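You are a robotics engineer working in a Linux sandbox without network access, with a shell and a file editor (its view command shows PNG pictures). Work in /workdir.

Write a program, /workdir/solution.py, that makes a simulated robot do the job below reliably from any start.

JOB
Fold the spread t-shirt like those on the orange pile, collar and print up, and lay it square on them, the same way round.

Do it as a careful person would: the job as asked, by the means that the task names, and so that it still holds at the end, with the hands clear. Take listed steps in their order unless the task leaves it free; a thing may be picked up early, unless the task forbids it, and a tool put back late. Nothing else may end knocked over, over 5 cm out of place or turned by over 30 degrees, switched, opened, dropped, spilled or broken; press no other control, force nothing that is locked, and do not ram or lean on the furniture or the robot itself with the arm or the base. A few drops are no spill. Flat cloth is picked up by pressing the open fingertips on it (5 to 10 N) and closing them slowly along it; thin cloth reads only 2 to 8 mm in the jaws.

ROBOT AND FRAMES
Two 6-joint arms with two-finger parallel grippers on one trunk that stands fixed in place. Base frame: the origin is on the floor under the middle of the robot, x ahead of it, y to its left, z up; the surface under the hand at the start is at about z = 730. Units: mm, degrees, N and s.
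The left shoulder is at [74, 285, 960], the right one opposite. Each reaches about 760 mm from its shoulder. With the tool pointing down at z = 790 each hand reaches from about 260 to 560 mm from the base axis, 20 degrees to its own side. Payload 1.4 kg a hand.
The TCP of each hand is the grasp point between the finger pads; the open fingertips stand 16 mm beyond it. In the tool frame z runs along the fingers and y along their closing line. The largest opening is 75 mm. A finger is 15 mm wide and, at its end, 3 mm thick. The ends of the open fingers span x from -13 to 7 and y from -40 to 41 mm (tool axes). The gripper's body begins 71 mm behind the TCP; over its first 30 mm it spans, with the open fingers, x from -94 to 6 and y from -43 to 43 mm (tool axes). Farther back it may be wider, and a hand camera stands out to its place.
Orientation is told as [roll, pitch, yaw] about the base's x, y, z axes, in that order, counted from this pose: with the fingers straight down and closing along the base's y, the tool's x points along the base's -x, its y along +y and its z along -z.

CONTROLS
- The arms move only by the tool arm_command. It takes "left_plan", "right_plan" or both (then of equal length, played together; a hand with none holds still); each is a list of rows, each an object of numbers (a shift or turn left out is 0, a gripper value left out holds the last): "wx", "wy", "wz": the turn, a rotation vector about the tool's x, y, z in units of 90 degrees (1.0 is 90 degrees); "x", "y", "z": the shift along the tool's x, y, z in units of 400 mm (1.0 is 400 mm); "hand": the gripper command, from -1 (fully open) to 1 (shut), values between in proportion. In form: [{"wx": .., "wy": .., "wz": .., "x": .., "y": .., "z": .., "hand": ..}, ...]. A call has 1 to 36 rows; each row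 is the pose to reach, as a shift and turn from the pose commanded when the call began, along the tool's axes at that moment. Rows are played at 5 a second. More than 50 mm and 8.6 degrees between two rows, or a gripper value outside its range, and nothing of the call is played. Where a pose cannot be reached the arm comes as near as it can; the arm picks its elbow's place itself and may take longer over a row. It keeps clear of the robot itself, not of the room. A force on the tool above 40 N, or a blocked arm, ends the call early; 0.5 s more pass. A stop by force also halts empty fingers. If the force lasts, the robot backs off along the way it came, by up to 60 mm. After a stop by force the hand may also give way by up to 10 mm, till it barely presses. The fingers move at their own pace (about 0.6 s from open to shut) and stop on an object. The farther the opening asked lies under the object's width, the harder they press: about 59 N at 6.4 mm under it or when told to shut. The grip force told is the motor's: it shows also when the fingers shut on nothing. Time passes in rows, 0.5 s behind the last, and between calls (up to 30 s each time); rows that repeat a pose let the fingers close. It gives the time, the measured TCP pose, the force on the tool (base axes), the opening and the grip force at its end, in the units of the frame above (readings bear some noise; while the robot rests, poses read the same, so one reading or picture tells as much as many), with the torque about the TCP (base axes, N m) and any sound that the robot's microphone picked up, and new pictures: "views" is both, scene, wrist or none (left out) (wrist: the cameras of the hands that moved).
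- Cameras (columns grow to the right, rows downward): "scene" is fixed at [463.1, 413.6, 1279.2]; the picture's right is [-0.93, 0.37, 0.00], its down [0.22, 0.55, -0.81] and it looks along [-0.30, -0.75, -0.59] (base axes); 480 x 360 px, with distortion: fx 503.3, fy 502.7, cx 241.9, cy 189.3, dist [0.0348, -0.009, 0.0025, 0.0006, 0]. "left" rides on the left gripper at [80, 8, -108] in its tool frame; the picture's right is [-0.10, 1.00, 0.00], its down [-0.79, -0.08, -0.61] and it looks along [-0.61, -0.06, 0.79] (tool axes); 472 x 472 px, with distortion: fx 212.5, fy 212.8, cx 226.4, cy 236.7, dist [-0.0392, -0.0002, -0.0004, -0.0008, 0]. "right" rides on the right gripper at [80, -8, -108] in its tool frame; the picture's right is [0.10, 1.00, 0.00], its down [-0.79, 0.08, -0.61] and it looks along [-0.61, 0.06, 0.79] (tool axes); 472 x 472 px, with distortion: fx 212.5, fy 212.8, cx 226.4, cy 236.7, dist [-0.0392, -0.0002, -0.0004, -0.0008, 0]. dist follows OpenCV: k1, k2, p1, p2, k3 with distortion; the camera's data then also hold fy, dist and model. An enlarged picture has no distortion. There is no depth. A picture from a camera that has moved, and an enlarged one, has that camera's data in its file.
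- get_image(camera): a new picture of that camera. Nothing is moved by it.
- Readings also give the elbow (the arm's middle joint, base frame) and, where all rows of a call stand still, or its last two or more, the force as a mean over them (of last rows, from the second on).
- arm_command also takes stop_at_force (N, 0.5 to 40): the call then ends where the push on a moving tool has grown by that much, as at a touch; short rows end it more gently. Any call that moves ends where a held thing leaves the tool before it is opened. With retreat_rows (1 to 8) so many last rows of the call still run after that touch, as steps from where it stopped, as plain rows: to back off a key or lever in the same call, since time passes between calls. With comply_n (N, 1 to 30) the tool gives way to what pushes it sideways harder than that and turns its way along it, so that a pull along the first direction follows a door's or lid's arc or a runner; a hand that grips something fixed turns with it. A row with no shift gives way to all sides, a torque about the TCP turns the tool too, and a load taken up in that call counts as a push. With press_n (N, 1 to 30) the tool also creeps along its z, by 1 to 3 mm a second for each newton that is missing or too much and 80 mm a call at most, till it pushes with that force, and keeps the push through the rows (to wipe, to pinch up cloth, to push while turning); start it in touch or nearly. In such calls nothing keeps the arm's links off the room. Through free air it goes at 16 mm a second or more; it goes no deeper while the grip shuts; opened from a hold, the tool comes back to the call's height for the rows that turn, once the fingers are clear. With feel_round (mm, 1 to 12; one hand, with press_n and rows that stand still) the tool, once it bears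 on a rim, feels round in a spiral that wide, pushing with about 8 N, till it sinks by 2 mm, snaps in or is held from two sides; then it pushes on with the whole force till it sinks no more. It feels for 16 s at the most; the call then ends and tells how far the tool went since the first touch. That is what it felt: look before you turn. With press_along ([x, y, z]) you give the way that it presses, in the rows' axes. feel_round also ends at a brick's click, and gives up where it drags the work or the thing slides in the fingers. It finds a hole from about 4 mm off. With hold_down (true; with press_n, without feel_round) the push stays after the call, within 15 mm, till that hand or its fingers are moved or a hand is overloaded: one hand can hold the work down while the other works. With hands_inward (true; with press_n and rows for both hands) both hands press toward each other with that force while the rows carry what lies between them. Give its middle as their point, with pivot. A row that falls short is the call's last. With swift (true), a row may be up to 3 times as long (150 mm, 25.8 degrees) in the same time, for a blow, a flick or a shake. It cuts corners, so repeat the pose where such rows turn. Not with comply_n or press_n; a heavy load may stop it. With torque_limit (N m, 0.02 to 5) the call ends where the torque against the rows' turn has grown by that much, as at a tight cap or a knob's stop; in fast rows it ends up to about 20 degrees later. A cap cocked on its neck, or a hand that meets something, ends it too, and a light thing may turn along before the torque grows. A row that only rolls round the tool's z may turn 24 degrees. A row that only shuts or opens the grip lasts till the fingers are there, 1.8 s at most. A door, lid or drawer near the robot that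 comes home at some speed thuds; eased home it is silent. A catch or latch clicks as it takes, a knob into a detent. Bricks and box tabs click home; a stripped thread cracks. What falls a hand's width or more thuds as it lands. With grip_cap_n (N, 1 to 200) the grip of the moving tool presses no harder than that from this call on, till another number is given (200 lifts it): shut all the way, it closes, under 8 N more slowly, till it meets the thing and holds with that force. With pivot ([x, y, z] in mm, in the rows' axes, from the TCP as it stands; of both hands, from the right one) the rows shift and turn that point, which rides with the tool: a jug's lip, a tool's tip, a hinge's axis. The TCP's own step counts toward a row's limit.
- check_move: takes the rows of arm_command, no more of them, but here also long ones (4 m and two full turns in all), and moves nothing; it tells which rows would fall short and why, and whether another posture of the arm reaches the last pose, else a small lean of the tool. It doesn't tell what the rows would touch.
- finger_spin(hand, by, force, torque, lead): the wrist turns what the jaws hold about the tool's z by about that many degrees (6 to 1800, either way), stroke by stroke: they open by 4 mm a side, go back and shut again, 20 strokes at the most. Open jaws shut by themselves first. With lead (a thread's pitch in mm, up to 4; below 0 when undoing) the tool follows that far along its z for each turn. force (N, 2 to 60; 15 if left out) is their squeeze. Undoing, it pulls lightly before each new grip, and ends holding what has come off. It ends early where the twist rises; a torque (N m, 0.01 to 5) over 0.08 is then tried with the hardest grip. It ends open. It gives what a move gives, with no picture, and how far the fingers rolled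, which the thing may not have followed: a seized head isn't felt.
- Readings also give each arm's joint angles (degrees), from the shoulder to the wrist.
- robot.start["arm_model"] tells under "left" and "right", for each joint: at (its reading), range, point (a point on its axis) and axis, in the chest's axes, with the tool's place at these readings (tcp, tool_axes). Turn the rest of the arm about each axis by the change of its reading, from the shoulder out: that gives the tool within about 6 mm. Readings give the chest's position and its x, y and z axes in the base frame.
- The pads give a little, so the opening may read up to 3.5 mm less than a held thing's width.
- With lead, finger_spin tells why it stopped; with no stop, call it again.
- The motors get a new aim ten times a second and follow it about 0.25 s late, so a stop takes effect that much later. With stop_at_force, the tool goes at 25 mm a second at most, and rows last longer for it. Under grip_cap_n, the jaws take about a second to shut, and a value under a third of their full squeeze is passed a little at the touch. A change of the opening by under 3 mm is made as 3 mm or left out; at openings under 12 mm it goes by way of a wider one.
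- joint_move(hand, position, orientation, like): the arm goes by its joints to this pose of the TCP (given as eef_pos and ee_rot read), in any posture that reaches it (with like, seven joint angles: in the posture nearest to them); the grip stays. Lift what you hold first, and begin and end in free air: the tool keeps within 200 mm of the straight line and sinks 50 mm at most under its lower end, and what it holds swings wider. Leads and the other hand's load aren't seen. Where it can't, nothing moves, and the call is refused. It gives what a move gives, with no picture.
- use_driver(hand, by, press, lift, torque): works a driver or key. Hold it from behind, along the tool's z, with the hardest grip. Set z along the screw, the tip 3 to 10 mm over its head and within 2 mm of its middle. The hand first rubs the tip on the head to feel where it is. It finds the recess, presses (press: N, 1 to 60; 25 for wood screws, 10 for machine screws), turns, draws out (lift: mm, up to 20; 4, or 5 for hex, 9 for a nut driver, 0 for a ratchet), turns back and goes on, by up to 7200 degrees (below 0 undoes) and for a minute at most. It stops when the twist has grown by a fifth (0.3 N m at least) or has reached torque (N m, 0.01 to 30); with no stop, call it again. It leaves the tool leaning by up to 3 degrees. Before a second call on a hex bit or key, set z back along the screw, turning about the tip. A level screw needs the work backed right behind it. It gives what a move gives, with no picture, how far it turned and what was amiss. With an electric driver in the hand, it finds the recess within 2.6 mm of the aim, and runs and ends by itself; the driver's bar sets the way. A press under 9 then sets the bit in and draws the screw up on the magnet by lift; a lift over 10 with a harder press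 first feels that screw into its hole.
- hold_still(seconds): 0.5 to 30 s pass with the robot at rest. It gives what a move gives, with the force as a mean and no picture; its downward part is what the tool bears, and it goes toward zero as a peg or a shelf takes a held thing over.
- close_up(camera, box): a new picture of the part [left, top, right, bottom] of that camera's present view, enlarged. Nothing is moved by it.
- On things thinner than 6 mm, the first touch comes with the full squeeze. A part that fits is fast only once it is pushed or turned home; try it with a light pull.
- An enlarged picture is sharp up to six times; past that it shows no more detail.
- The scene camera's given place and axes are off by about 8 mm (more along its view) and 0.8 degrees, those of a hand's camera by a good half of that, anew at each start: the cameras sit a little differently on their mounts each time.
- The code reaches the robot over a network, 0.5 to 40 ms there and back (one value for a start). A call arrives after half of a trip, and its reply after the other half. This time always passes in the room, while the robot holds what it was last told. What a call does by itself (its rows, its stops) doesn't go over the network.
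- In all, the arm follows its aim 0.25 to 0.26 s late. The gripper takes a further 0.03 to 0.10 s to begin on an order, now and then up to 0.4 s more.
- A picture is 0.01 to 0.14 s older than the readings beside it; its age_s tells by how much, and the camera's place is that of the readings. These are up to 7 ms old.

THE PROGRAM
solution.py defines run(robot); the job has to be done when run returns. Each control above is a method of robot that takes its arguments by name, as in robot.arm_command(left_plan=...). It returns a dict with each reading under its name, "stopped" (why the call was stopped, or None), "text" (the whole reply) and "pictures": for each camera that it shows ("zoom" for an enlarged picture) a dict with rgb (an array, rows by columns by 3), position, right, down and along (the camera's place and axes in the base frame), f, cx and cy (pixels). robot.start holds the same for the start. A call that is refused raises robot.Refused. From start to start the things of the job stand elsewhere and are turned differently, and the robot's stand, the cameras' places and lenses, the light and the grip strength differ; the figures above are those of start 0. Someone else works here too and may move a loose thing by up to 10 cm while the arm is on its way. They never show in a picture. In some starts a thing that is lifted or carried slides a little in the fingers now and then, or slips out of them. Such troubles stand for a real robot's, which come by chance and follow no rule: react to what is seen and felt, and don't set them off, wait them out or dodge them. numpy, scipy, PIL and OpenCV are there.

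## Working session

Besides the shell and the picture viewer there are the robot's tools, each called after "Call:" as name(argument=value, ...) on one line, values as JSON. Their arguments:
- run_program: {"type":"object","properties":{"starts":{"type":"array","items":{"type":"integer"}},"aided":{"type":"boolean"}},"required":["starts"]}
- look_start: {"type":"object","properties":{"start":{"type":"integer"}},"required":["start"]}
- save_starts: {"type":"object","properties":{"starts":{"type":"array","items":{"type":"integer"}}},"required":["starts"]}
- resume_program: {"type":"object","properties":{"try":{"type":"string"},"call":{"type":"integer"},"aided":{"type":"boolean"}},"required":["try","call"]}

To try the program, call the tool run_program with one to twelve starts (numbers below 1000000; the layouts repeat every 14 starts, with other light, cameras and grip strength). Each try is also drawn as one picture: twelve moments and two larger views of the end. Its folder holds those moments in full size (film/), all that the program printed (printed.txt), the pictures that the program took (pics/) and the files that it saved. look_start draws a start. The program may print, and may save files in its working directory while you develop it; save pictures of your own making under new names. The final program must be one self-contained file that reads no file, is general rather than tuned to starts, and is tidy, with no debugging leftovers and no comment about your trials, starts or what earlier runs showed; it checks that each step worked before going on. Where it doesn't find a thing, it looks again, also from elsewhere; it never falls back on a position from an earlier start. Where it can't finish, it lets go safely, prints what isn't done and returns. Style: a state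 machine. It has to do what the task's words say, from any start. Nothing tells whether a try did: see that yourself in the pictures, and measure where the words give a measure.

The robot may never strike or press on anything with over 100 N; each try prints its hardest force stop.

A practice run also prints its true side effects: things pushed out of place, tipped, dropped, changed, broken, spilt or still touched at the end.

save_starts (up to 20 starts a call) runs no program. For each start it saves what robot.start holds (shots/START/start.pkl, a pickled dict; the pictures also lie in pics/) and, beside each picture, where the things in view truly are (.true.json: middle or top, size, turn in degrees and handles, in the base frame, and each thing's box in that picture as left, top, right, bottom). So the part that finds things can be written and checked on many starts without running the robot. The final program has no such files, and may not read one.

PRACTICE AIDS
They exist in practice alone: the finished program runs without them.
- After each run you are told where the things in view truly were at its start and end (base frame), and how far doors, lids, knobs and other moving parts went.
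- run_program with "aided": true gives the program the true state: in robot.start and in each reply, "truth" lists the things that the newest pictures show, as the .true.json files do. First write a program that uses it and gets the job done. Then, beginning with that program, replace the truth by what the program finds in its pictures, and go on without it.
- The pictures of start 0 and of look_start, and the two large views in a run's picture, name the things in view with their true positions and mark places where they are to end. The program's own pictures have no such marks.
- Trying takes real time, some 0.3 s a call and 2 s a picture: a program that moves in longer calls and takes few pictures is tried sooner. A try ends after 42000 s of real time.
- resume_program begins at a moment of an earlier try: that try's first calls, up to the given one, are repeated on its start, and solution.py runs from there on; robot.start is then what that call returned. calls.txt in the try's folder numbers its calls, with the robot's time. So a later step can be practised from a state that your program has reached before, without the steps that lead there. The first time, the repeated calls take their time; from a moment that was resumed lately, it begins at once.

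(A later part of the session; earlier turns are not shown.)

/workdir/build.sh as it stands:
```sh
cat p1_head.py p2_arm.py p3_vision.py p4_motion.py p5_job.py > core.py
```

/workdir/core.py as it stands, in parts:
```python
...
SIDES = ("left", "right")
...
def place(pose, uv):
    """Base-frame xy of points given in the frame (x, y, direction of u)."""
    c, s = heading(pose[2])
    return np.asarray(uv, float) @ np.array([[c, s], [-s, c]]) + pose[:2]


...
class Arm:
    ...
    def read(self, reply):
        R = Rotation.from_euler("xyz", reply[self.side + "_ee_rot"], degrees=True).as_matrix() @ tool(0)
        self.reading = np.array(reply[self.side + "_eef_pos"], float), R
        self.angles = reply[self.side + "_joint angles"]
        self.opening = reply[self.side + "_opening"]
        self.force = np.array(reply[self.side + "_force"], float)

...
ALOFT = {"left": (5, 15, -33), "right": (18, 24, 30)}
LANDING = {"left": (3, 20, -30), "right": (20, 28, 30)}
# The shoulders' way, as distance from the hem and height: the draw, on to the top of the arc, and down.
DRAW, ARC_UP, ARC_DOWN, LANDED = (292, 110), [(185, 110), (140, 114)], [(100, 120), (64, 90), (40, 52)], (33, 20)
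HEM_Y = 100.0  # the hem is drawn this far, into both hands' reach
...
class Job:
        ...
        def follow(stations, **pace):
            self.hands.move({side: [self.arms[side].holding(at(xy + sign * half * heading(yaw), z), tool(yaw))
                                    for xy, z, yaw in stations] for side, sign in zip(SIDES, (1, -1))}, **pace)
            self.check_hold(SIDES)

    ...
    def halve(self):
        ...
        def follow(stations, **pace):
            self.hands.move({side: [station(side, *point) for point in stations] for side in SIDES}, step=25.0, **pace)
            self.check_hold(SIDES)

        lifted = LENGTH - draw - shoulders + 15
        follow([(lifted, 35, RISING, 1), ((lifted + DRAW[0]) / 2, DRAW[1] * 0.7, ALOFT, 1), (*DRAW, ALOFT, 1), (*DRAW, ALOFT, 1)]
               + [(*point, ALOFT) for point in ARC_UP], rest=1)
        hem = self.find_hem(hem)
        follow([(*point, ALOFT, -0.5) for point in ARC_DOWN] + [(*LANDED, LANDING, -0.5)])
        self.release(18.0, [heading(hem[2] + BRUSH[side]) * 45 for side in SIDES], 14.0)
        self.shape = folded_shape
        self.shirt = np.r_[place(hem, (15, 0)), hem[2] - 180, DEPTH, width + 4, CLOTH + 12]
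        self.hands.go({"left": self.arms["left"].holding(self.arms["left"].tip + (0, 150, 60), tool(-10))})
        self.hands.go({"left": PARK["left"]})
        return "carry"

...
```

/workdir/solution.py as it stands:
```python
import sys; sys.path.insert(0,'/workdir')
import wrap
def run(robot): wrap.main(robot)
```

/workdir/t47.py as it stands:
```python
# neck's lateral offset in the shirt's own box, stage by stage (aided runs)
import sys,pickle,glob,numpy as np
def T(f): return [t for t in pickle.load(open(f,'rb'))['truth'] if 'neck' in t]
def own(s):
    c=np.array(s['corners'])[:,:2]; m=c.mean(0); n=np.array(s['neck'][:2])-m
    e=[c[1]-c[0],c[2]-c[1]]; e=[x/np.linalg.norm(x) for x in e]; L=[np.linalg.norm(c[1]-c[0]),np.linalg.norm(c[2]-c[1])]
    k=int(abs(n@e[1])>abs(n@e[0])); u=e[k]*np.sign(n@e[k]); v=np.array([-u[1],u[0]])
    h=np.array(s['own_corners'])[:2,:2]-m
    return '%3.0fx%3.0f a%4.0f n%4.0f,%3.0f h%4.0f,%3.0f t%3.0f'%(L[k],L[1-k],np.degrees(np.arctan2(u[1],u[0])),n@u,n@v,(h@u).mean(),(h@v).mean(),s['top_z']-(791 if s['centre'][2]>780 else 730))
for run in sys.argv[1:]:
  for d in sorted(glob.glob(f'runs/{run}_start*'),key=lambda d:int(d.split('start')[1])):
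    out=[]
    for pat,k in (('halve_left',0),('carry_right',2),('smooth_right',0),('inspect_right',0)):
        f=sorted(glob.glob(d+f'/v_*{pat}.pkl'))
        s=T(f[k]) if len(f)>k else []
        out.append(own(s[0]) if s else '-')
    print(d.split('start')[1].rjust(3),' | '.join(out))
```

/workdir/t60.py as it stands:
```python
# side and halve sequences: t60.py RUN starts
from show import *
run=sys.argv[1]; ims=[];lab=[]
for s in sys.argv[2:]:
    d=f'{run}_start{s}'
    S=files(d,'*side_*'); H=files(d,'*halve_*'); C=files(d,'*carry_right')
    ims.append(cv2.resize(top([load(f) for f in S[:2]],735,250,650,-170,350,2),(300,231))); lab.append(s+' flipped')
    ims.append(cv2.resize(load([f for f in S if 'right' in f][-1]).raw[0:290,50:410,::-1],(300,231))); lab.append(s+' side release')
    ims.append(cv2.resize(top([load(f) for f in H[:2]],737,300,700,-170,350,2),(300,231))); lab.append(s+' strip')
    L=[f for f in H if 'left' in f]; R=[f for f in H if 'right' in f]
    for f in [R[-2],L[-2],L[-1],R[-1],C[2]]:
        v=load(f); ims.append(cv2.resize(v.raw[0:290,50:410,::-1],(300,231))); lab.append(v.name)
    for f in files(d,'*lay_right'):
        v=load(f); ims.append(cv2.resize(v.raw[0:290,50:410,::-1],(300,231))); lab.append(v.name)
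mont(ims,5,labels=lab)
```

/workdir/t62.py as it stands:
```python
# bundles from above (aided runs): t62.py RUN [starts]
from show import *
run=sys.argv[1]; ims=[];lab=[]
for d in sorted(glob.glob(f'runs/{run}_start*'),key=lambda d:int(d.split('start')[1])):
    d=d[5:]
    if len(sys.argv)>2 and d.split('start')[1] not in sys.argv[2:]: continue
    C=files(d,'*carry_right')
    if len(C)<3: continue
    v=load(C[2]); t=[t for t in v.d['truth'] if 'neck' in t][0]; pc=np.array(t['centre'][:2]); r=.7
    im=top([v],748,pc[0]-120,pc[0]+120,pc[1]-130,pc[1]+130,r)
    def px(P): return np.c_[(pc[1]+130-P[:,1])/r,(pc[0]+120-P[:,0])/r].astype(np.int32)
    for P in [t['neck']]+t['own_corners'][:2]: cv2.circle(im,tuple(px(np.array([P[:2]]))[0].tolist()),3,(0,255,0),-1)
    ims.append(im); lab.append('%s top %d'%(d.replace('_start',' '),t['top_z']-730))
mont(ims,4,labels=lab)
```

```bash
cd /workdir && cp tmp/sol_048.py solution.py; python t61.py 068; python t47.py 068; python t62.py 068; cp tmp/a.png tmp/b.png; python t48.py 068
```

```text
068_start160 grips u 37 36 v  61 -61 op 2.2 2.5 hemfit [449.  99.  98.] -true [-8. -1.] tips-hem [-70. -40.  68. -30.] drag [ 2.  1. -1.  1.] rel [4. 3. 3. 3.] neck-hem [-22.  29.]
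068_start161 grips u 36 38 v  66 -55 op 3.3 3.7 hemfit [484. 101.  89.] -true [6. 3.] tips-hem [-68. -27.  70. -37.] drag [ 8. -1. -1.  2.] rel [-1.  2.  2.  0.] neck-hem [-8. 24.]
068_start162 grips u 37 42 v  62 -68 op 3.1 2.5 hemfit [478.  98.  98.] -true [19. -1.] tips-hem [-64. -36.  83. -26.] drag [ 6. -1.  4.  4.] rel [-2.  3. -3.  4.] neck-hem [12.  6.]
068_start163 grips u 37 37 v  58 -64 op 2.2 2.2 hemfit [495.  98.  85.] -true [-7.  4.] tips-hem [-69. -23.  62. -44.] drag [ 2. -1. -4.  1.] rel [-1.  1. -1.  2.] neck-hem [-12.  23.]
068_start164 grips u 41 41 v  75 -62 op 2.2 4.0 hemfit [489. 109.  94.] -true [-1.  6.] tips-hem [-73. -33.  88. -31.] drag [-2.  2. -8.  7.] rel [-2.  2.  0.  2.] neck-hem [21.  7.]
068_start165 grips u 38 37 v  62 -59 op 2.5 2.3 hemfit [480.  88.  93.] -true [ 0. -2.] tips-hem [-70. -33.  65. -33.] drag [ 2. -1. -1. -1.] rel [-1.  4.  4.  4.] neck-hem [-10.  -2.]
068_start166 grips u 44 34 v  49 -52 op 2.3 2.0 hemfit [500. 101.  90.] -true [ 11. -10.] tips-hem [-49. -36.  65. -32.] drag [-2. -3.  0.  0.] rel [-6.  3.  0.  1.] neck-hem [14. 14.]
068_start167 grips u 32 41 v  54 -63 op 2.4 2.9 hemfit [502.  98.  95.] -true [0. 8.] tips-hem [-65. -29.  69. -31.] drag [5. 1. 0. 1.] rel [0. 2. 1. 1.] neck-hem [-10.  18.]
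068_start168 grips u 38 36 v  50 -64 op 2.9 2.3 hemfit [484.  92.  97.] -true [12. -4.] tips-hem [-53. -36.  77. -25.] drag [1. 2. 1. 0.] rel [-4.  2. -1.  1.] neck-hem [5. 6.]
068_start169 grips u 36 35 v  62 -55 op 2.2 2.4 hemfit [501. 102.  88.] -true [10.  5.] tips-hem [-68. -28.  64. -39.] drag [-2.  2. -1.  3.] rel [-2.  4. -1. 11.] neck-hem [-6. 25.]
068_start170 grips u 44 36 v  42 -53 op 3.1 2.4 hemfit [484. 106. 102.] -true [17.  9.] tips-hem [-46. -39.  64. -19.] drag [ 2. -2.  3.  1.] rel [-4.  3. -3.  1.] neck-hem [-0. 16.]
068_start171 grips u 39 35 v  68 -48 op 2.0 3.1 hemfit [492.  96.  96.] -true [-4. -3.] tips-hem [-58. -37.  66. -29.] drag [-2.  3. -6.  8.] rel [3. 1. 1. 2.] neck-hem [ 15. -31.]
160 369x160 a -91 n 192, -1 h-181, -9 t 22 | 176x170 a 106 n  94,  4 h  60, -9 t 45 | 163x176 a  -0 n  91, -1 h  73, -7 t 42 | 163x183 a   0 n  92, -2 h  76, -9 t 38
161 372x158 a -92 n 194,  7 h-177, -8 t 32 | 163x172 a  89 n 103,  9 h  79, -0 t 36 | 165x192 a   0 n  94, -6 h  86, -6 t 49 | 165x198 a  -0 n  93, -2 h  89, -6 t 46
162 371x162 a -85 n 193, -4 h-178,-10 t 29 | 168x172 a 100 n  84, -0 h  80, 13 t 45 | 175x170 a   2 n  71,-11 h  81,  4 t 37 | 177x171 a   2 n  71, -9 h  82,  4 t 35
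163 375x160 a -94 n 191,  1 h-182, -3 t 40 | 176x176 a  90 n  91,  8 h  68, -5 t 36 | 165x177 a  -6 n  93, -1 h  79, -2 t 43 | 164x185 a  -1 n  91, -6 h  82,-15 t 47
164 375x182 a -88 n 196, 10 h-175, -1 t 30 | 172x179 a  96 n  84,-12 h  79, 10 t 50 | 183x168 a   3 n  71,-18 h  86,  4 t 43 | 184x169 a   3 n  68,-18 h  86,  2 t 31
165 370x161 a -89 n 193, -4 h-182, -3 t 33 | 168x177 a  99 n  75,  2 h  75, -8 t 41 | 165x167 a  -5 n  83, 10 h  84, -0 t 38 | 181x168 a  -6 n  81, 13 h  85,  1 t 34
166 366x125 a -92 n 186, -2 h-186,-21 t 36 | 155x170 a  89 n  93,  1 h  78, 14 t 41 | 178x179 a  -3 n  80,-13 h  86,  6 t 45 | 180x183 a  -3 n  79, -7 h  87,  8 t 37
167 373x153 a -88 n 191,  2 h-182, -5 t 24 | 175x167 a  99 n  94,  1 h  74, -6 t 39 | 165x159 a   0 n  80, -1 h  78, -2 t 48 | 167x163 a   0 n  80,  1 h  79, -2 t 41
168 372x150 a -85 n 194,  4 h-183, -7 t 28 | 169x171 a  98 n  89, -3 h  84,  3 t 42 | 182x176 a  -4 n  80,-10 h  90, -2 t 37 | 183x175 a  -5 n  80, -5 h  90, -0 t 35
169 371x159 a -89 n 193,  6 h-176, -4 t 30 | 172x178 a 102 n  91, -2 h  66, -2 t 49 | 165x172 a   4 n  85, 11 h  80,  3 t 47 | 165x173 a   3 n  83, 14 h  82,  2 t 43
170 376x117 a -83 n 186,  1 h-185,-21 t 31 | 168x167 a 101 n  93,  5 h  76,  8 t 38 | 164x169 a  -3 n  87, -2 h  82,  6 t 36 | 179x169 a  -3 n  85, -1 h  82,  5 t 33
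171 374x156 a -87 n 191,  8 h-183, -5 t 26 | 172x174 a 102 n  37,-10 h  73, -1 t 68 | 165x172 a  -3 n  91,-10 h  81, -0 t 41 | 167x173 a  -4 n  88,-13 h  82, -1 t 39
```

View /workdir/tmp/b.png

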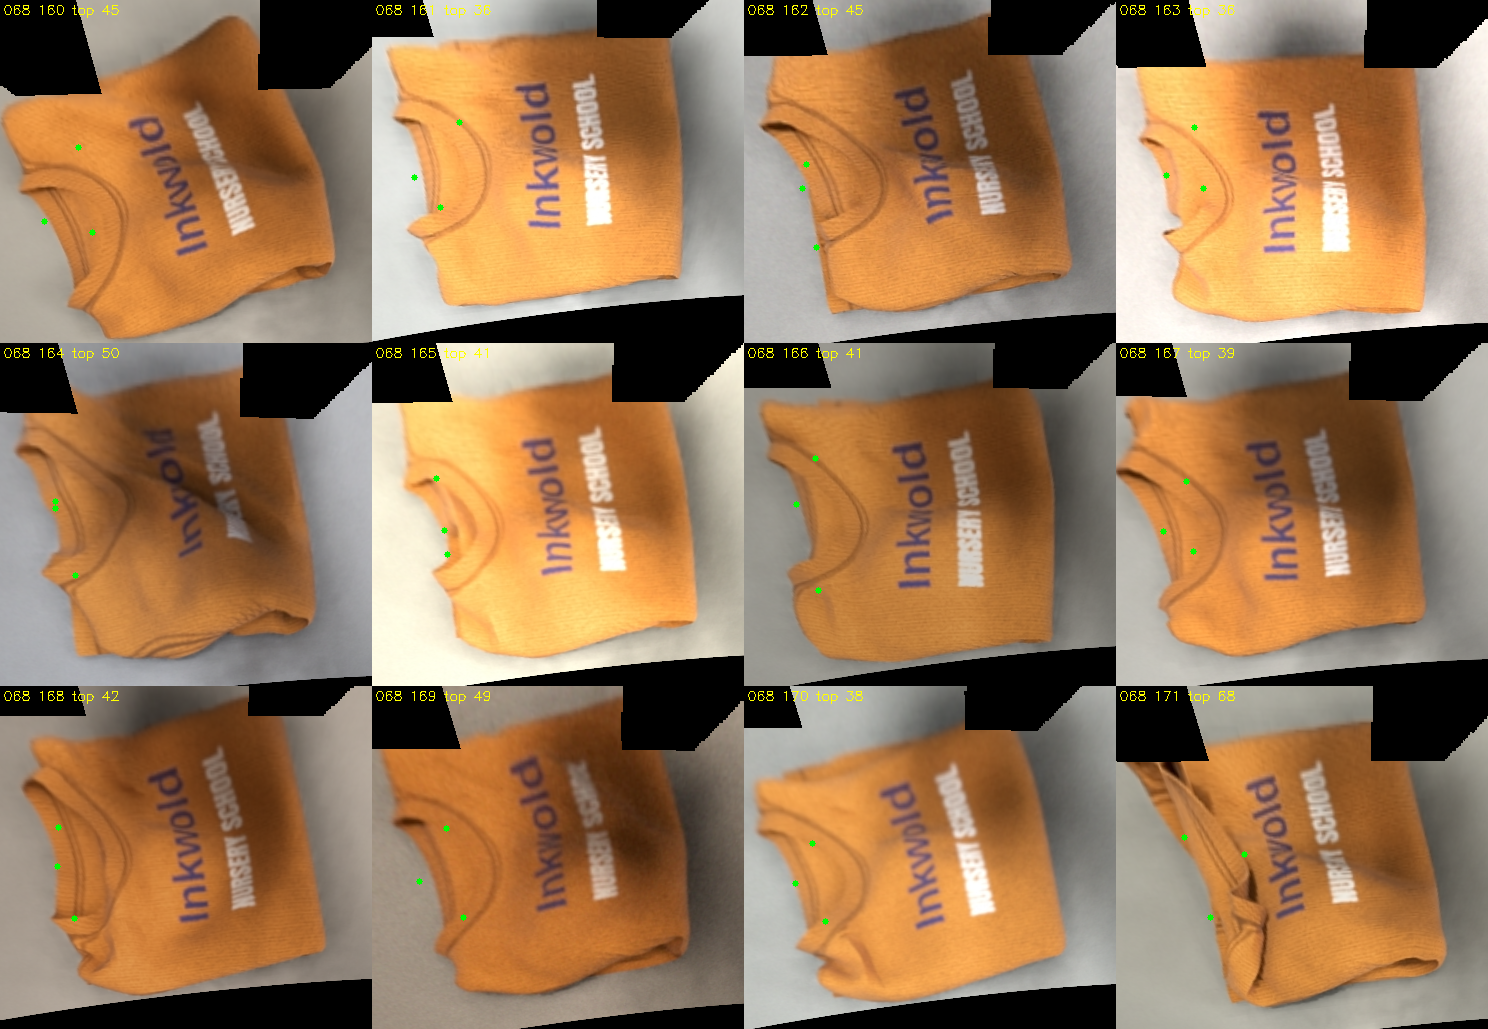

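View /workdir/tmp/a.png

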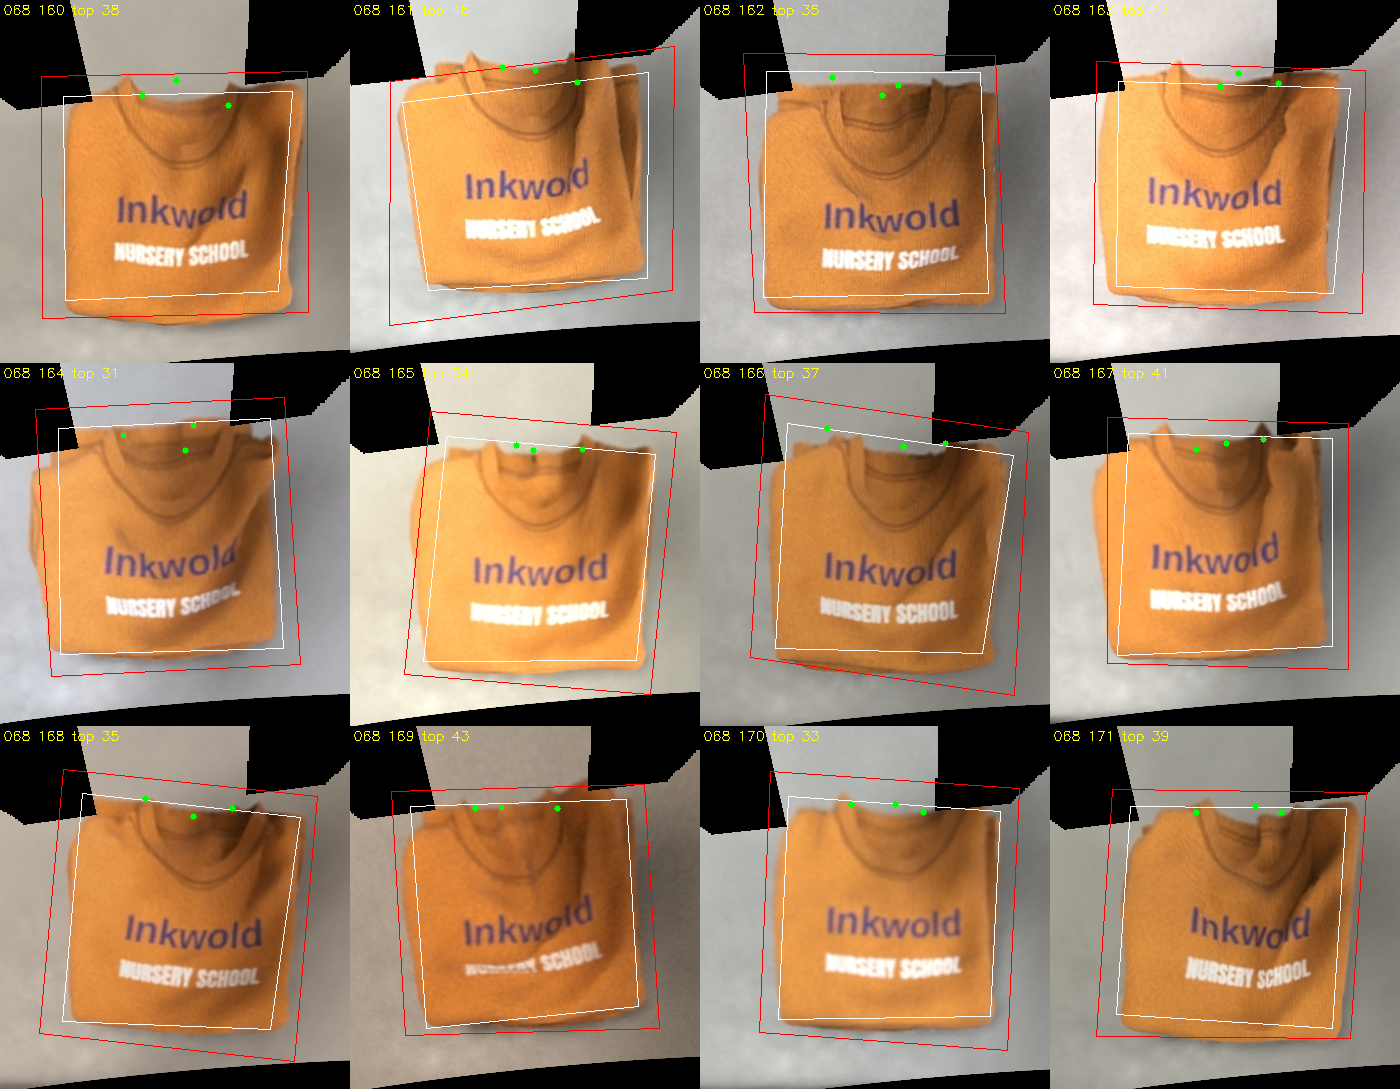

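```bash
cd /workdir && python t60.py 068 171 170 161; awk '/== halve/,/== carry/' runs/068_start171/log.txt | tail -22 | cut -c1-200
```

```text
  #107 t115.4 r597 r tip[555,-85,764] err[-3,0,3] told[-1,-1,-17] F[0,0,1] op 48.0/0 
  #108 t116.1 r602 r tip[558,-85,752] err[0,0,4] told[-4,-2,-18] F[0,0,2] op 48.0/0 
  #109 t117.4 r613 r tip[551,-88,726] err[-6,-3,-10] told[-15,-6,-30] F[-6,-2,6] op 48.0/0 
  #110 t118.1 r620 r tip[551,-88,726] err[-6,-3,-10] told[-21,-9,-37] F[-2,-1,7] op 48.0/0 
  > pressed 0.92
  > overhang right 25
  #112 t120.3 r647 r tip[543,-77,726] err[2,-9,-10] told[-29,-4,-38] F[4,0,12] op 5.5/6 
      T mid [484  74 737] top 761 neck [497 -92 748] hem [440 265 502 275] slv [430 -27 528  -9]
  #113 t121.6 r664 r tip[543,-76,726] err[2,-8,-10] told[-29,-4,-38] F[2,0,11] op 3.1/54 
  > grips [39.4 67.8] [-2.5 10.4] [ 35.3 -47.5] [-21.4   4.2]
  #115 t126.6 r719 l tip[440,-41,840] err[5,4,-5] told[-4,-3,12] F[4,-2,-1] op 2.0/54 | r tip[562,-33,838] err[-8,2,-11] told[10,1,14] F[4,0,-1] op 3.1/54 
      T mid [506 -25 763] top 854 neck [507 -40 851] hem [465  93 527 105] slv [462 -23 481 -49]
  > hem [492.3  95.9  95.9] [ 3.1 -4.1  2. ] [1.] 91
  #117 t128.8 r744 l tip[434,59,756] err[2,2,3] told[-8,1,-14] F[1,1,2] op 2.0/54 | r tip[558,67,748] err[-9,-3,-4] told[12,7,-2] F[-7,-4,2] op 3.1/54 
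      T mid [507  30 745] top 779 neck [504  56 766] hem [463  96 521 113] slv [490  63 477  -1]
  #121 t129.7 r757 l tip[435,59,754] err[3,2,1] told[-9,1,-12] F[1,0,2] op 17.9/0 | r tip[565,70,753] err[-3,0,0] told[5,4,-6] F[-7,-4,2] op 17.9/0 
      T mid [508  31 745] top 785 neck [507  48 768] hem [466  96 522 114] slv [491  62 479   0]
  #122 t131.5 r773 l tip[429,74,866] err[10,-1,3] told[-7,-1,7] F[0,0,-1] op 17.9/0 | r tip[578,93,859] err[7,1,-4] told[-4,-3,17] F[-1,0,-1] op 17.9/0 
      T mid [508  33 746] top 799 neck [509  75 771] hem [466  97 522 115] slv [490  63 479   0]
  #123 t133.3 r783 l tip[431,224,925] err[3,0,-1] told[-2,5,-2] F[-6,0,-2] op 17.9/0 
  #124 t135.0 r784 l tip[311,432,976] err[-3,2,2] told[-4,-5,0] F[2,2,1] op 17.9/0 
== carry after call 124
```

View /workdir/tmp/a.png

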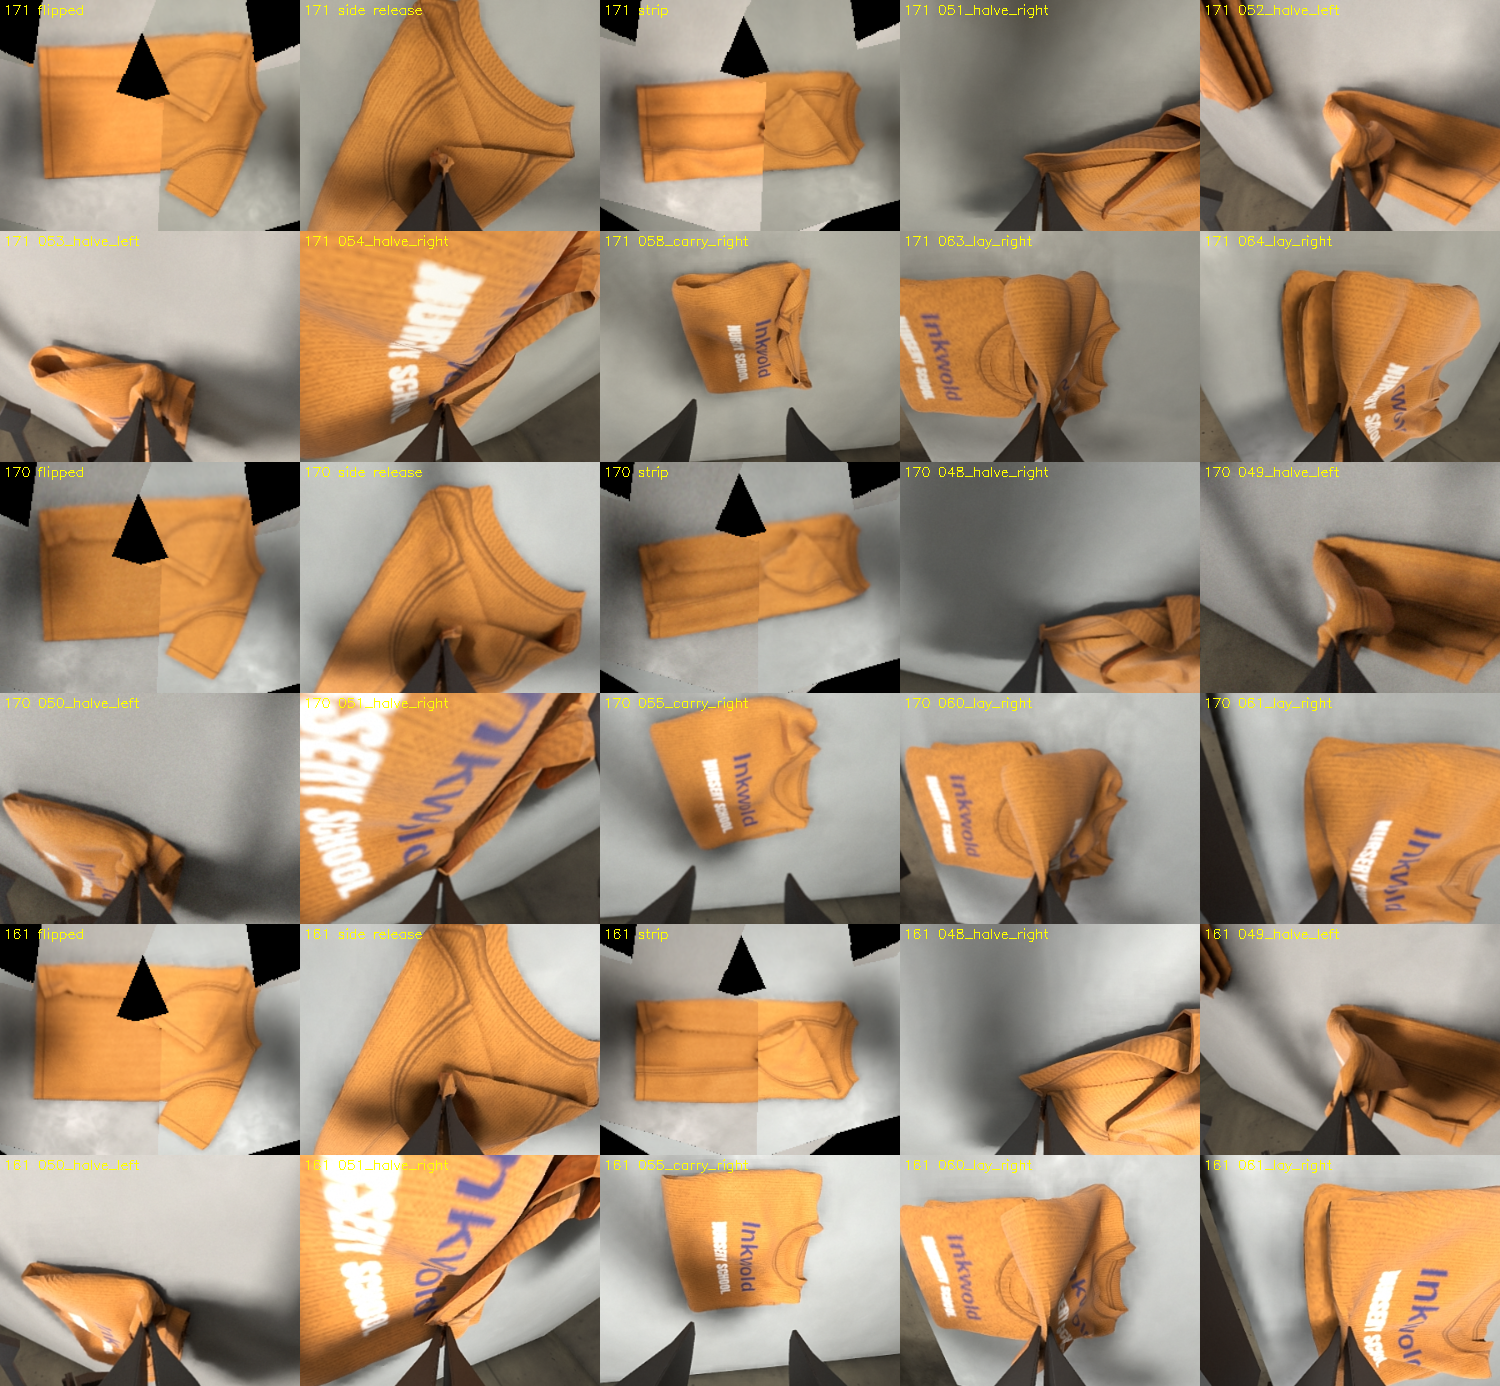

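```bash
cd /workdir && python - <<'EOF'
s=open('p5_job.py').read()
def rep(a,b):
    global s
    assert s.count(a)==1,(a,s.count(a)); s=s.replace(a,b)
rep('[(185, 110), (140, 114)], [(100, 120), (64, 90), (40, 52)], (33, 20)','[(185, 110), (145, 114)], [(108, 120), (75, 90), (52, 52)], (46, 20)')
rep('follow([(*point, ALOFT, -0.5) for point in ARC_DOWN] + [(*LANDED, LANDING, -0.5)])','follow([(*point, ALOFT, -1.5) for point in ARC_DOWN] + [(*LANDED, LANDING, -1.5)])')
rep('for side in SIDES], 14.0)','for side in SIDES], 13.0)')
rep('place(hem, (15, 0)), hem[2] - 180','place(hem, (10, 0)), hem[2] - 180')
open('p5_job.py','w').write(s)
EOF
sh build.sh && cp core.py tmp/core_069.py && timeout 500 python mock.py q 2>&1 | grep -v Done; cp tmp/sol_053.py solution.py
```

```text
0 t=190 calls 124 pics 45 survey:46 shift:160 flip:75 side:53 halve:34 carry:303 lay:536 smooth:536 inspect:533
1 t=201 calls 133 pics 45 survey:62 shift:170 flip:80 side:54 halve:36 carry:296 lay:471 smooth:483 inspect:528
2 t=199 calls 131 pics 45 survey:48 shift:163 flip:84 side:58 halve:32 carry:297 lay:496 smooth:454 inspect:467
3 t=198 calls 130 pics 45 survey:73 shift:173 flip:75 side:56 halve:39 carry:299 lay:497 smooth:498 inspect:513
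4 t=201 calls 131 pics 45 survey:47 shift:163 flip:69 side:55 halve:39 carry:305 lay:494 smooth:499 inspect:533
5 t=197 calls 129 pics 45 survey:74 shift:172 flip:77 side:56 halve:35 carry:297 lay:467 smooth:480 inspect:528
6 t=199 calls 131 pics 45 survey:82 shift:174 flip:56 side:57 halve:35 carry:290 lay:493 smooth:500 inspect:514
7 t=206 calls 138 pics 46 survey:54 shift:167 flip:78 side:57 halve:26 carry:296 lay:491 smooth:500 inspect:518
8 t=211 calls 140 pics 48 survey:58 shift:128 flip:76 side:54 halve:33 carry:294 lay:455 smooth:468 inspect:531
9 t=204 calls 134 pics 45 survey:46 shift:164 flip:86 side:57 halve:33 carry:290 lay:500 smooth:506 inspect:533
10 t=194 calls 129 pics 45 survey:60 shift:169 flip:81 side:57 halve:32 carry:282 lay:535 smooth:535 inspect:533
11 t=214 calls 142 pics 48 survey:67 shift:170 flip:102 side:55 halve:34 carry:291 lay:441 smooth:457 inspect:528
12 t=203 calls 134 pics 45 survey:43 shift:163 flip:71 side:56 halve:34 carry:292 lay:503 smooth:511 inspect:532
13 t=202 calls 133 pics 45 survey:40 shift:155 flip:81 side:56 halve:35 carry:289 lay:498 smooth:504 inspect:533
```

Call:
run_program(starts=[148,149,150,151,152,153,154,155,156,157,158,159], aided=true)

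```text
start 148: the program ran to its end; ended at 228 s after 193 calls; force stops 0; side effects: none; picture: runs/069_start148/film.png
truly, at the start (base frame, mm): orange t-shirt middle [467.0, -4.0, 732.0], its own corners (two of the hem, then the upper outer ends) [[635.0, -195.0, 732.0], [700.0, 99.0, 732.0], [418.0, 242.0, 733.0], [319.0, -207.0, 733.0]], the middle of its top edge [291.0, 35.0, 732.0], 100% lying open; folded orange t-shirt middle [362.0, -421.0, 781.0], turned -90.0 degrees; folded orange t-shirt middle [368.0, -423.0, 760.0], turned -89.0 degrees; folded orange t-shirt middle [362.0, -418.0, 740.0], turned -91.0 degrees
truly, at the end (base frame, mm): orange t-shirt middle [354.0, -416.0, 802.0], its own corners (two of the hem, then the upper outer ends) [[462.0, -376.0, 800.0], [457.0, -446.0, 798.0], [389.0, -395.0, 805.0], [368.0, -421.0, 796.0]], the middle of its top edge [431.0, -411.0, 796.0], 30% lying open; folded orange t-shirt middle [362.0, -421.0, 781.0], turned -90.0 degrees; folded orange t-shirt middle [362.0, -418.0, 740.0], turned -91.0 degrees
Done: the shirt lies on the pile, its size off by 16 mm and its edges by up to 18 mm
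end None t=228 real=1481

start 149: the program ran to its end; ended at 210 s after 175 calls; force stops 0; side effects: none; picture: runs/069_start149/film.png
truly, at the start (base frame, mm): orange t-shirt middle [432.0, -45.0, 732.0], its own corners (two of the hem, then the upper outer ends) [[616.0, -221.0, 732.0], [655.0, 78.0, 733.0], [362.0, 197.0, 733.0], [302.0, -260.0, 733.0]], the middle of its top edge [254.0, -21.0, 732.0], 100% lying open; folded orange t-shirt middle [312.0, -471.0, 781.0], turned -90.0 degrees; folded orange t-shirt middle [318.0, -473.0, 760.0], turned -89.0 degrees; folded orange t-shirt middle [312.0, -468.0, 740.0], turned -91.0 degrees
truly, at the end (base frame, mm): orange t-shirt middle [305.0, -470.0, 801.0], its own corners (two of the hem, then the upper outer ends) [[402.0, -459.0, 806.0], [407.0, -510.0, 800.0], [351.0, -445.0, 803.0], [326.0, -460.0, 796.0]], the middle of its top edge [376.0, -469.0, 799.0], 30% lying open; folded orange t-shirt middle [312.0, -471.0, 781.0], turned -90.0 degrees; folded orange t-shirt middle [318.0, -473.0, 760.0], turned -89.0 degrees; folded orange t-shirt middle [312.0, -468.0, 740.0], turned -91.0 degrees
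Done: the shirt lies on the pile, its size off by 14 mm and its edges by up to 18 mm
end None t=210 real=1347

start 150: the program ran to its end; ended at 218 s after 180 calls; force stops 0; side effects: none; picture: runs/069_start150/film.png
truly, at the start (base frame, mm): orange t-shirt middle [481.0, -89.0, 732.0], its own corners (two of the hem, then the upper outer ends) [[695.0, -227.0, 732.0], [677.0, 73.0, 732.0], [366.0, 134.0, 733.0], [394.0, -325.0, 733.0]], the middle of its top edge [301.0, -100.0, 732.0], 100% lying open; folded orange t-shirt middle [362.0, -521.0, 781.0], turned -90.0 degrees; folded orange t-shirt middle [368.0, -523.0, 760.0], turned -89.0 degrees; folded orange t-shirt middle [362.0, -518.0, 740.0], turned -91.0 degrees
truly, at the end (base frame, mm): orange t-shirt middle [360.0, -516.0, 801.0], its own corners (two of the hem, then the upper outer ends) [[465.0, -484.0, 799.0], [469.0, -545.0, 795.0], [402.0, -496.0, 801.0], [378.0, -504.0, 795.0]], the middle of its top edge [436.0, -521.0, 797.0], 31% lying open; folded orange t-shirt middle [359.0, -521.0, 781.0], turned -90.0 degrees; folded orange t-shirt middle [366.0, -523.0, 760.0], turned -89.0 degrees; folded orange t-shirt middle [360.0, -518.0, 740.0], turned -91.0 degrees
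Done: the shirt lies on the pile, its size off by 20 mm and its edges by up to 19 mm
end None t=218 real=1438

start 151: the program ran to its end; ended at 242 s after 200 calls; force stops 0; side effects: none; picture: runs/069_start151/film.png
truly, at the start (base frame, mm): orange t-shirt middle [479.0, 92.0, 732.0], its own corners (two of the hem, then the upper outer ends) [[618.0, -120.0, 732.0], [723.0, 162.0, 732.0], [465.0, 344.0, 733.0], [303.0, -88.0, 733.0]], the middle of its top edge [310.0, 156.0, 732.0], 100% lying open; folded orange t-shirt middle [362.0, -371.0, 781.0], turned -90.0 degrees; folded orange t-shirt middle [368.0, -373.0, 760.0], turned -89.0 degrees; folded orange t-shirt middle [362.0, -368.0, 740.0], turned -91.0 degrees
truly, at the end (base frame, mm): orange t-shirt middle [356.0, -372.0, 802.0], its own corners (two of the hem, then the upper outer ends) [[449.0, -327.0, 803.0], [455.0, -397.0, 800.0], [384.0, -349.0, 805.0], [374.0, -370.0, 800.0]], the middle of its top edge [439.0, -377.0, 797.0], 30% lying open; folded orange t-shirt middle [362.0, -371.0, 781.0], turned -90.0 degrees; folded orange t-shirt middle [368.0, -373.0, 760.0], turned -89.0 degrees; folded orange t-shirt middle [362.0, -368.0, 740.0], turned -91.0 degrees
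Done: the shirt lies on the pile, its size off by 20 mm and its edges by up to 21 mm
end None t=242 real=1485

start 152: the program ran to its end; ended at 212 s after 180 calls; force stops 0; side effects: none; picture: runs/069_start152/film.png
truly, at the start (base frame, mm): orange t-shirt middle [428.0, 1.0, 732.0], its own corners (two of the hem, then the upper outer ends) [[590.0, -195.0, 732.0], [664.0, 97.0, 732.0], [387.0, 249.0, 733.0], [274.0, -197.0, 733.0]], the middle of its top edge [254.0, 45.0, 732.0], 100% lying open; folded orange t-shirt middle [312.0, -421.0, 781.0], turned -90.0 degrees; folded orange t-shirt middle [318.0, -423.0, 760.0], turned -89.0 degrees; folded orange t-shirt middle [312.0, -418.0, 740.0], turned -91.0 degrees
truly, at the end (base frame, mm): orange t-shirt middle [310.0, -428.0, 801.0], its own corners (two of the hem, then the upper outer ends) [[414.0, -407.0, 798.0], [409.0, -472.0, 798.0], [349.0, -402.0, 802.0], [329.0, -422.0, 796.0]], the middle of its top edge [388.0, -434.0, 797.0], 29% lying open; folded orange t-shirt middle [312.0, -421.0, 781.0], turned -90.0 degrees
Done: the shirt lies on the pile, its size off by 12 mm and its edges by up to 9 mm
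end None t=212 real=1374

start 153: the program ran to its end; ended at 206 s after 177 calls; force stops 0; side effects: none; picture: runs/069_start153/film.png
truly, at the start (base frame, mm): orange t-shirt middle [374.0, -90.0, 732.0], its own corners (two of the hem, then the upper outer ends) [[575.0, -247.0, 732.0], [584.0, 54.0, 732.0], [280.0, 143.0, 733.0], [266.0, -317.0, 733.0]], the middle of its top edge [194.0, -85.0, 732.0], 100% lying open; folded orange t-shirt middle [312.0, -471.0, 781.0], turned -90.0 degrees; folded orange t-shirt middle [318.0, -473.0, 760.0], turned -89.0 degrees; folded orange t-shirt middle [312.0, -468.0, 740.0], turned -91.0 degrees
truly, at the end (base frame, mm): orange t-shirt middle [303.0, -467.0, 802.0], its own corners (two of the hem, then the upper outer ends) [[395.0, -439.0, 803.0], [393.0, -490.0, 797.0], [341.0, -454.0, 803.0], [315.0, -454.0, 796.0]], the middle of its top edge [384.0, -466.0, 797.0], 30% lying open; folded orange t-shirt middle [312.0, -472.0, 781.0], turned -90.0 degrees; folded orange t-shirt middle [318.0, -473.0, 760.0], turned -89.0 degrees; folded orange t-shirt middle [312.0, -468.0, 740.0], turned -91.0 degrees
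Done: the shirt lies on the pile, its size off by 25 mm and its edges by up to 21 mm
end None t=206 real=1328

start 154: the program ran to its end; ended at 202 s after 178 calls; force stops 0; side effects: none; picture: runs/069_start154/film.png
truly, at the start (base frame, mm): orange t-shirt middle [420.0, -46.0, 732.0], its own corners (two of the hem, then the upper outer ends) [[610.0, -215.0, 732.0], [639.0, 84.0, 733.0], [342.0, 193.0, 733.0], [297.0, -265.0, 733.0]], the middle of its top edge [241.0, -28.0, 732.0], 100% lying open; folded orange t-shirt middle [312.0, -521.0, 781.0], turned -90.0 degrees; folded orange t-shirt middle [318.0, -523.0, 760.0], turned -89.0 degrees; folded orange t-shirt middle [312.0, -518.0, 740.0], turned -91.0 degrees
truly, at the end (base frame, mm): orange t-shirt middle [314.0, -518.0, 801.0], its own corners (two of the hem, then the upper outer ends) [[417.0, -483.0, 801.0], [403.0, -552.0, 798.0], [348.0, -500.0, 807.0], [343.0, -518.0, 801.0]], the middle of its top edge [399.0, -528.0, 797.0], 29% lying open; folded orange t-shirt middle [312.0, -521.0, 781.0], turned -90.0 degrees; folded orange t-shirt middle [312.0, -518.0, 740.0], turned -91.0 degrees
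Done: the shirt lies on the pile, its size off by 17 mm and its edges by up to 20 mm
end None t=202 real=1384

start 155: the program ran to its end; ended at 291 s after 263 calls; force stops 0; side effects: none; picture: runs/069_start155/film.png
truly, at the start (base frame, mm): orange t-shirt middle [494.0, 42.0, 732.0], its own corners (two of the hem, then the upper outer ends) [[702.0, -105.0, 732.0], [697.0, 196.0, 732.0], [389.0, 270.0, 733.0], [397.0, -190.0, 733.0]], the middle of its top edge [314.0, 39.0, 732.0], 100% lying open; folded orange t-shirt middle [412.0, -371.0, 781.0], turned -90.0 degrees; folded orange t-shirt middle [418.0, -373.0, 760.0], turned -89.0 degrees; folded orange t-shirt middle [412.0, -368.0, 740.0], turned -91.0 degrees
truly, at the end (base frame, mm): orange t-shirt middle [400.0, -374.0, 802.0], its own corners (two of the hem, then the upper outer ends) [[504.0, -343.0, 802.0], [495.0, -409.0, 798.0], [418.0, -338.0, 811.0], [402.0, -387.0, 796.0]], the middle of its top edge [477.0, -392.0, 796.0], 28% lying open; folded orange t-shirt middle [412.0, -371.0, 781.0], turned -90.0 degrees; folded orange t-shirt middle [418.0, -373.0, 760.0], turned -89.0 degrees; folded orange t-shirt middle [412.0, -368.0, 740.0], turned -91.0 degrees
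halve: the shirt has been moved
halve: the shirt has been moved
Done: the shirt lies on the pile, its size off by 10 mm and its edges by up to 7 mm
end None t=292 real=1784

start 156: the program ran to its end; ended at 219 s after 191 calls; force stops 0; side effects: none; picture: runs/069_start156/film.png
truly, at the start (base frame, mm): orange t-shirt middle [397.0, 90.0, 732.0], its own corners (two of the hem, then the upper outer ends) [[622.0, -29.0, 732.0], [578.0, 269.0, 732.0], [264.0, 303.0, 733.0], [331.0, -152.0, 733.0]], the middle of its top edge [219.0, 64.0, 732.0], 100% lying open; folded orange t-shirt middle [312.0, -321.0, 781.0], turned -90.0 degrees; folded orange t-shirt middle [318.0, -323.0, 760.0], turned -89.0 degrees; folded orange t-shirt middle [312.0, -318.0, 740.0], turned -91.0 degrees
truly, at the end (base frame, mm): orange t-shirt middle [306.0, -315.0, 802.0], its own corners (two of the hem, then the upper outer ends) [[396.0, -295.0, 801.0], [405.0, -346.0, 798.0], [332.0, -275.0, 802.0], [255.0, -263.0, 801.0]], the middle of its top edge [397.0, -320.0, 802.0], 28% lying open; folded orange t-shirt middle [312.0, -321.0, 781.0], turned -90.0 degrees; folded orange t-shirt middle [318.0, -323.0, 760.0], turned -89.0 degrees; folded orange t-shirt middle [312.0, -318.0, 740.0], turned -91.0 degrees
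Done: the shirt lies on the pile, its size off by 7 mm and its edges by up to 18 mm
end None t=219 real=1471

start 157: the program ran to its end; ended at 200 s after 176 calls; force stops 0; side effects: none; picture: runs/069_start157/film.png
truly, at the start (base frame, mm): orange t-shirt middle [526.0, 87.0, 732.0], its own corners (two of the hem, then the upper outer ends) [[709.0, -90.0, 732.0], [750.0, 209.0, 732.0], [458.0, 329.0, 733.0], [395.0, -127.0, 733.0]], the middle of its top edge [348.0, 112.0, 732.0], 100% lying open; folded orange t-shirt middle [412.0, -321.0, 781.0], turned -90.0 degrees; folded orange t-shirt middle [418.0, -323.0, 760.0], turned -89.0 degrees; folded orange t-shirt middle [412.0, -318.0, 740.0], turned -91.0 degrees
truly, at the end (base frame, mm): orange t-shirt middle [400.0, -315.0, 803.0], its own corners (two of the hem, then the upper outer ends) [[498.0, -278.0, 801.0], [491.0, -337.0, 798.0], [450.0, -302.0, 808.0], [376.0, -296.0, 799.0]], the middle of its top edge [482.0, -310.0, 814.0], 29% lying open; folded orange t-shirt middle [412.0, -321.0, 781.0], turned -90.0 degrees; folded orange t-shirt middle [418.0, -323.0, 760.0], turned -89.0 degrees; folded orange t-shirt middle [412.0, -318.0, 740.0], turned -91.0 degrees
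Done: the shirt lies on the pile, its size off by 19 mm and its edges by up to 20 mm
end None t=200 real=1260

start 158: the program ran to its end; ended at 212 s after 183 calls; force stops 0; side effects: none; picture: runs/069_start158/film.png
truly, at the start (base frame, mm): orange t-shirt middle [416.0, -57.0, 732.0], its own corners (two of the hem, then the upper outer ends) [[636.0, -185.0, 732.0], [604.0, 115.0, 733.0], [291.0, 162.0, 733.0], [340.0, -296.0, 733.0]], the middle of its top edge [237.0, -76.0, 732.0], 100% lying open; folded orange t-shirt middle [312.0, -471.0, 781.0], turned -90.0 degrees; folded orange t-shirt middle [318.0, -473.0, 760.0], turned -89.0 degrees; folded orange t-shirt middle [312.0, -468.0, 740.0], turned -91.0 degrees
truly, at the end (base frame, mm): orange t-shirt middle [313.0, -471.0, 802.0], its own corners (two of the hem, then the upper outer ends) [[404.0, -446.0, 801.0], [400.0, -521.0, 798.0], [348.0, -433.0, 807.0], [327.0, -480.0, 796.0]], the middle of its top edge [410.0, -471.0, 801.0], 28% lying open; folded orange t-shirt middle [312.0, -472.0, 781.0], turned -90.0 degrees; folded orange t-shirt middle [318.0, -473.0, 760.0], turned -89.0 degrees; folded orange t-shirt middle [312.0, -468.0, 740.0], turned -91.0 degrees
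Done: the shirt lies on the pile, its size off by 8 mm and its edges by up to 7 mm
end None t=212 real=1465

start 159: the program ran to its end; ended at 199 s after 176 calls; force stops 0; side effects: none; picture: runs/069_start159/film.png
truly, at the start (base frame, mm): orange t-shirt middle [509.0, 101.0, 732.0], its own corners (two of the hem, then the upper outer ends) [[728.0, -29.0, 732.0], [699.0, 271.0, 732.0], [386.0, 321.0, 733.0], [431.0, -138.0, 733.0]], the middle of its top edge [330.0, 84.0, 732.0], 100% lying open; folded orange t-shirt middle [412.0, -371.0, 781.0], turned -90.0 degrees; folded orange t-shirt middle [418.0, -373.0, 760.0], turned -89.0 degrees; folded orange t-shirt middle [412.0, -368.0, 740.0], turned -91.0 degrees
truly, at the end (base frame, mm): orange t-shirt middle [404.0, -372.0, 802.0], its own corners (two of the hem, then the upper outer ends) [[495.0, -352.0, 800.0], [490.0, -410.0, 798.0], [455.0, -346.0, 807.0], [433.0, -379.0, 804.0]], the middle of its top edge [485.0, -376.0, 806.0], 28% lying open; folded orange t-shirt middle [412.0, -371.0, 781.0], turned -90.0 degrees; folded orange t-shirt middle [418.0, -373.0, 760.0], turned -89.0 degrees; folded orange t-shirt middle [412.0, -368.0, 740.0], turned -91.0 degrees
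Done: the shirt lies on the pile, its size off by 12 mm and its edges by up to 13 mm
end None t=199 real=1250
```

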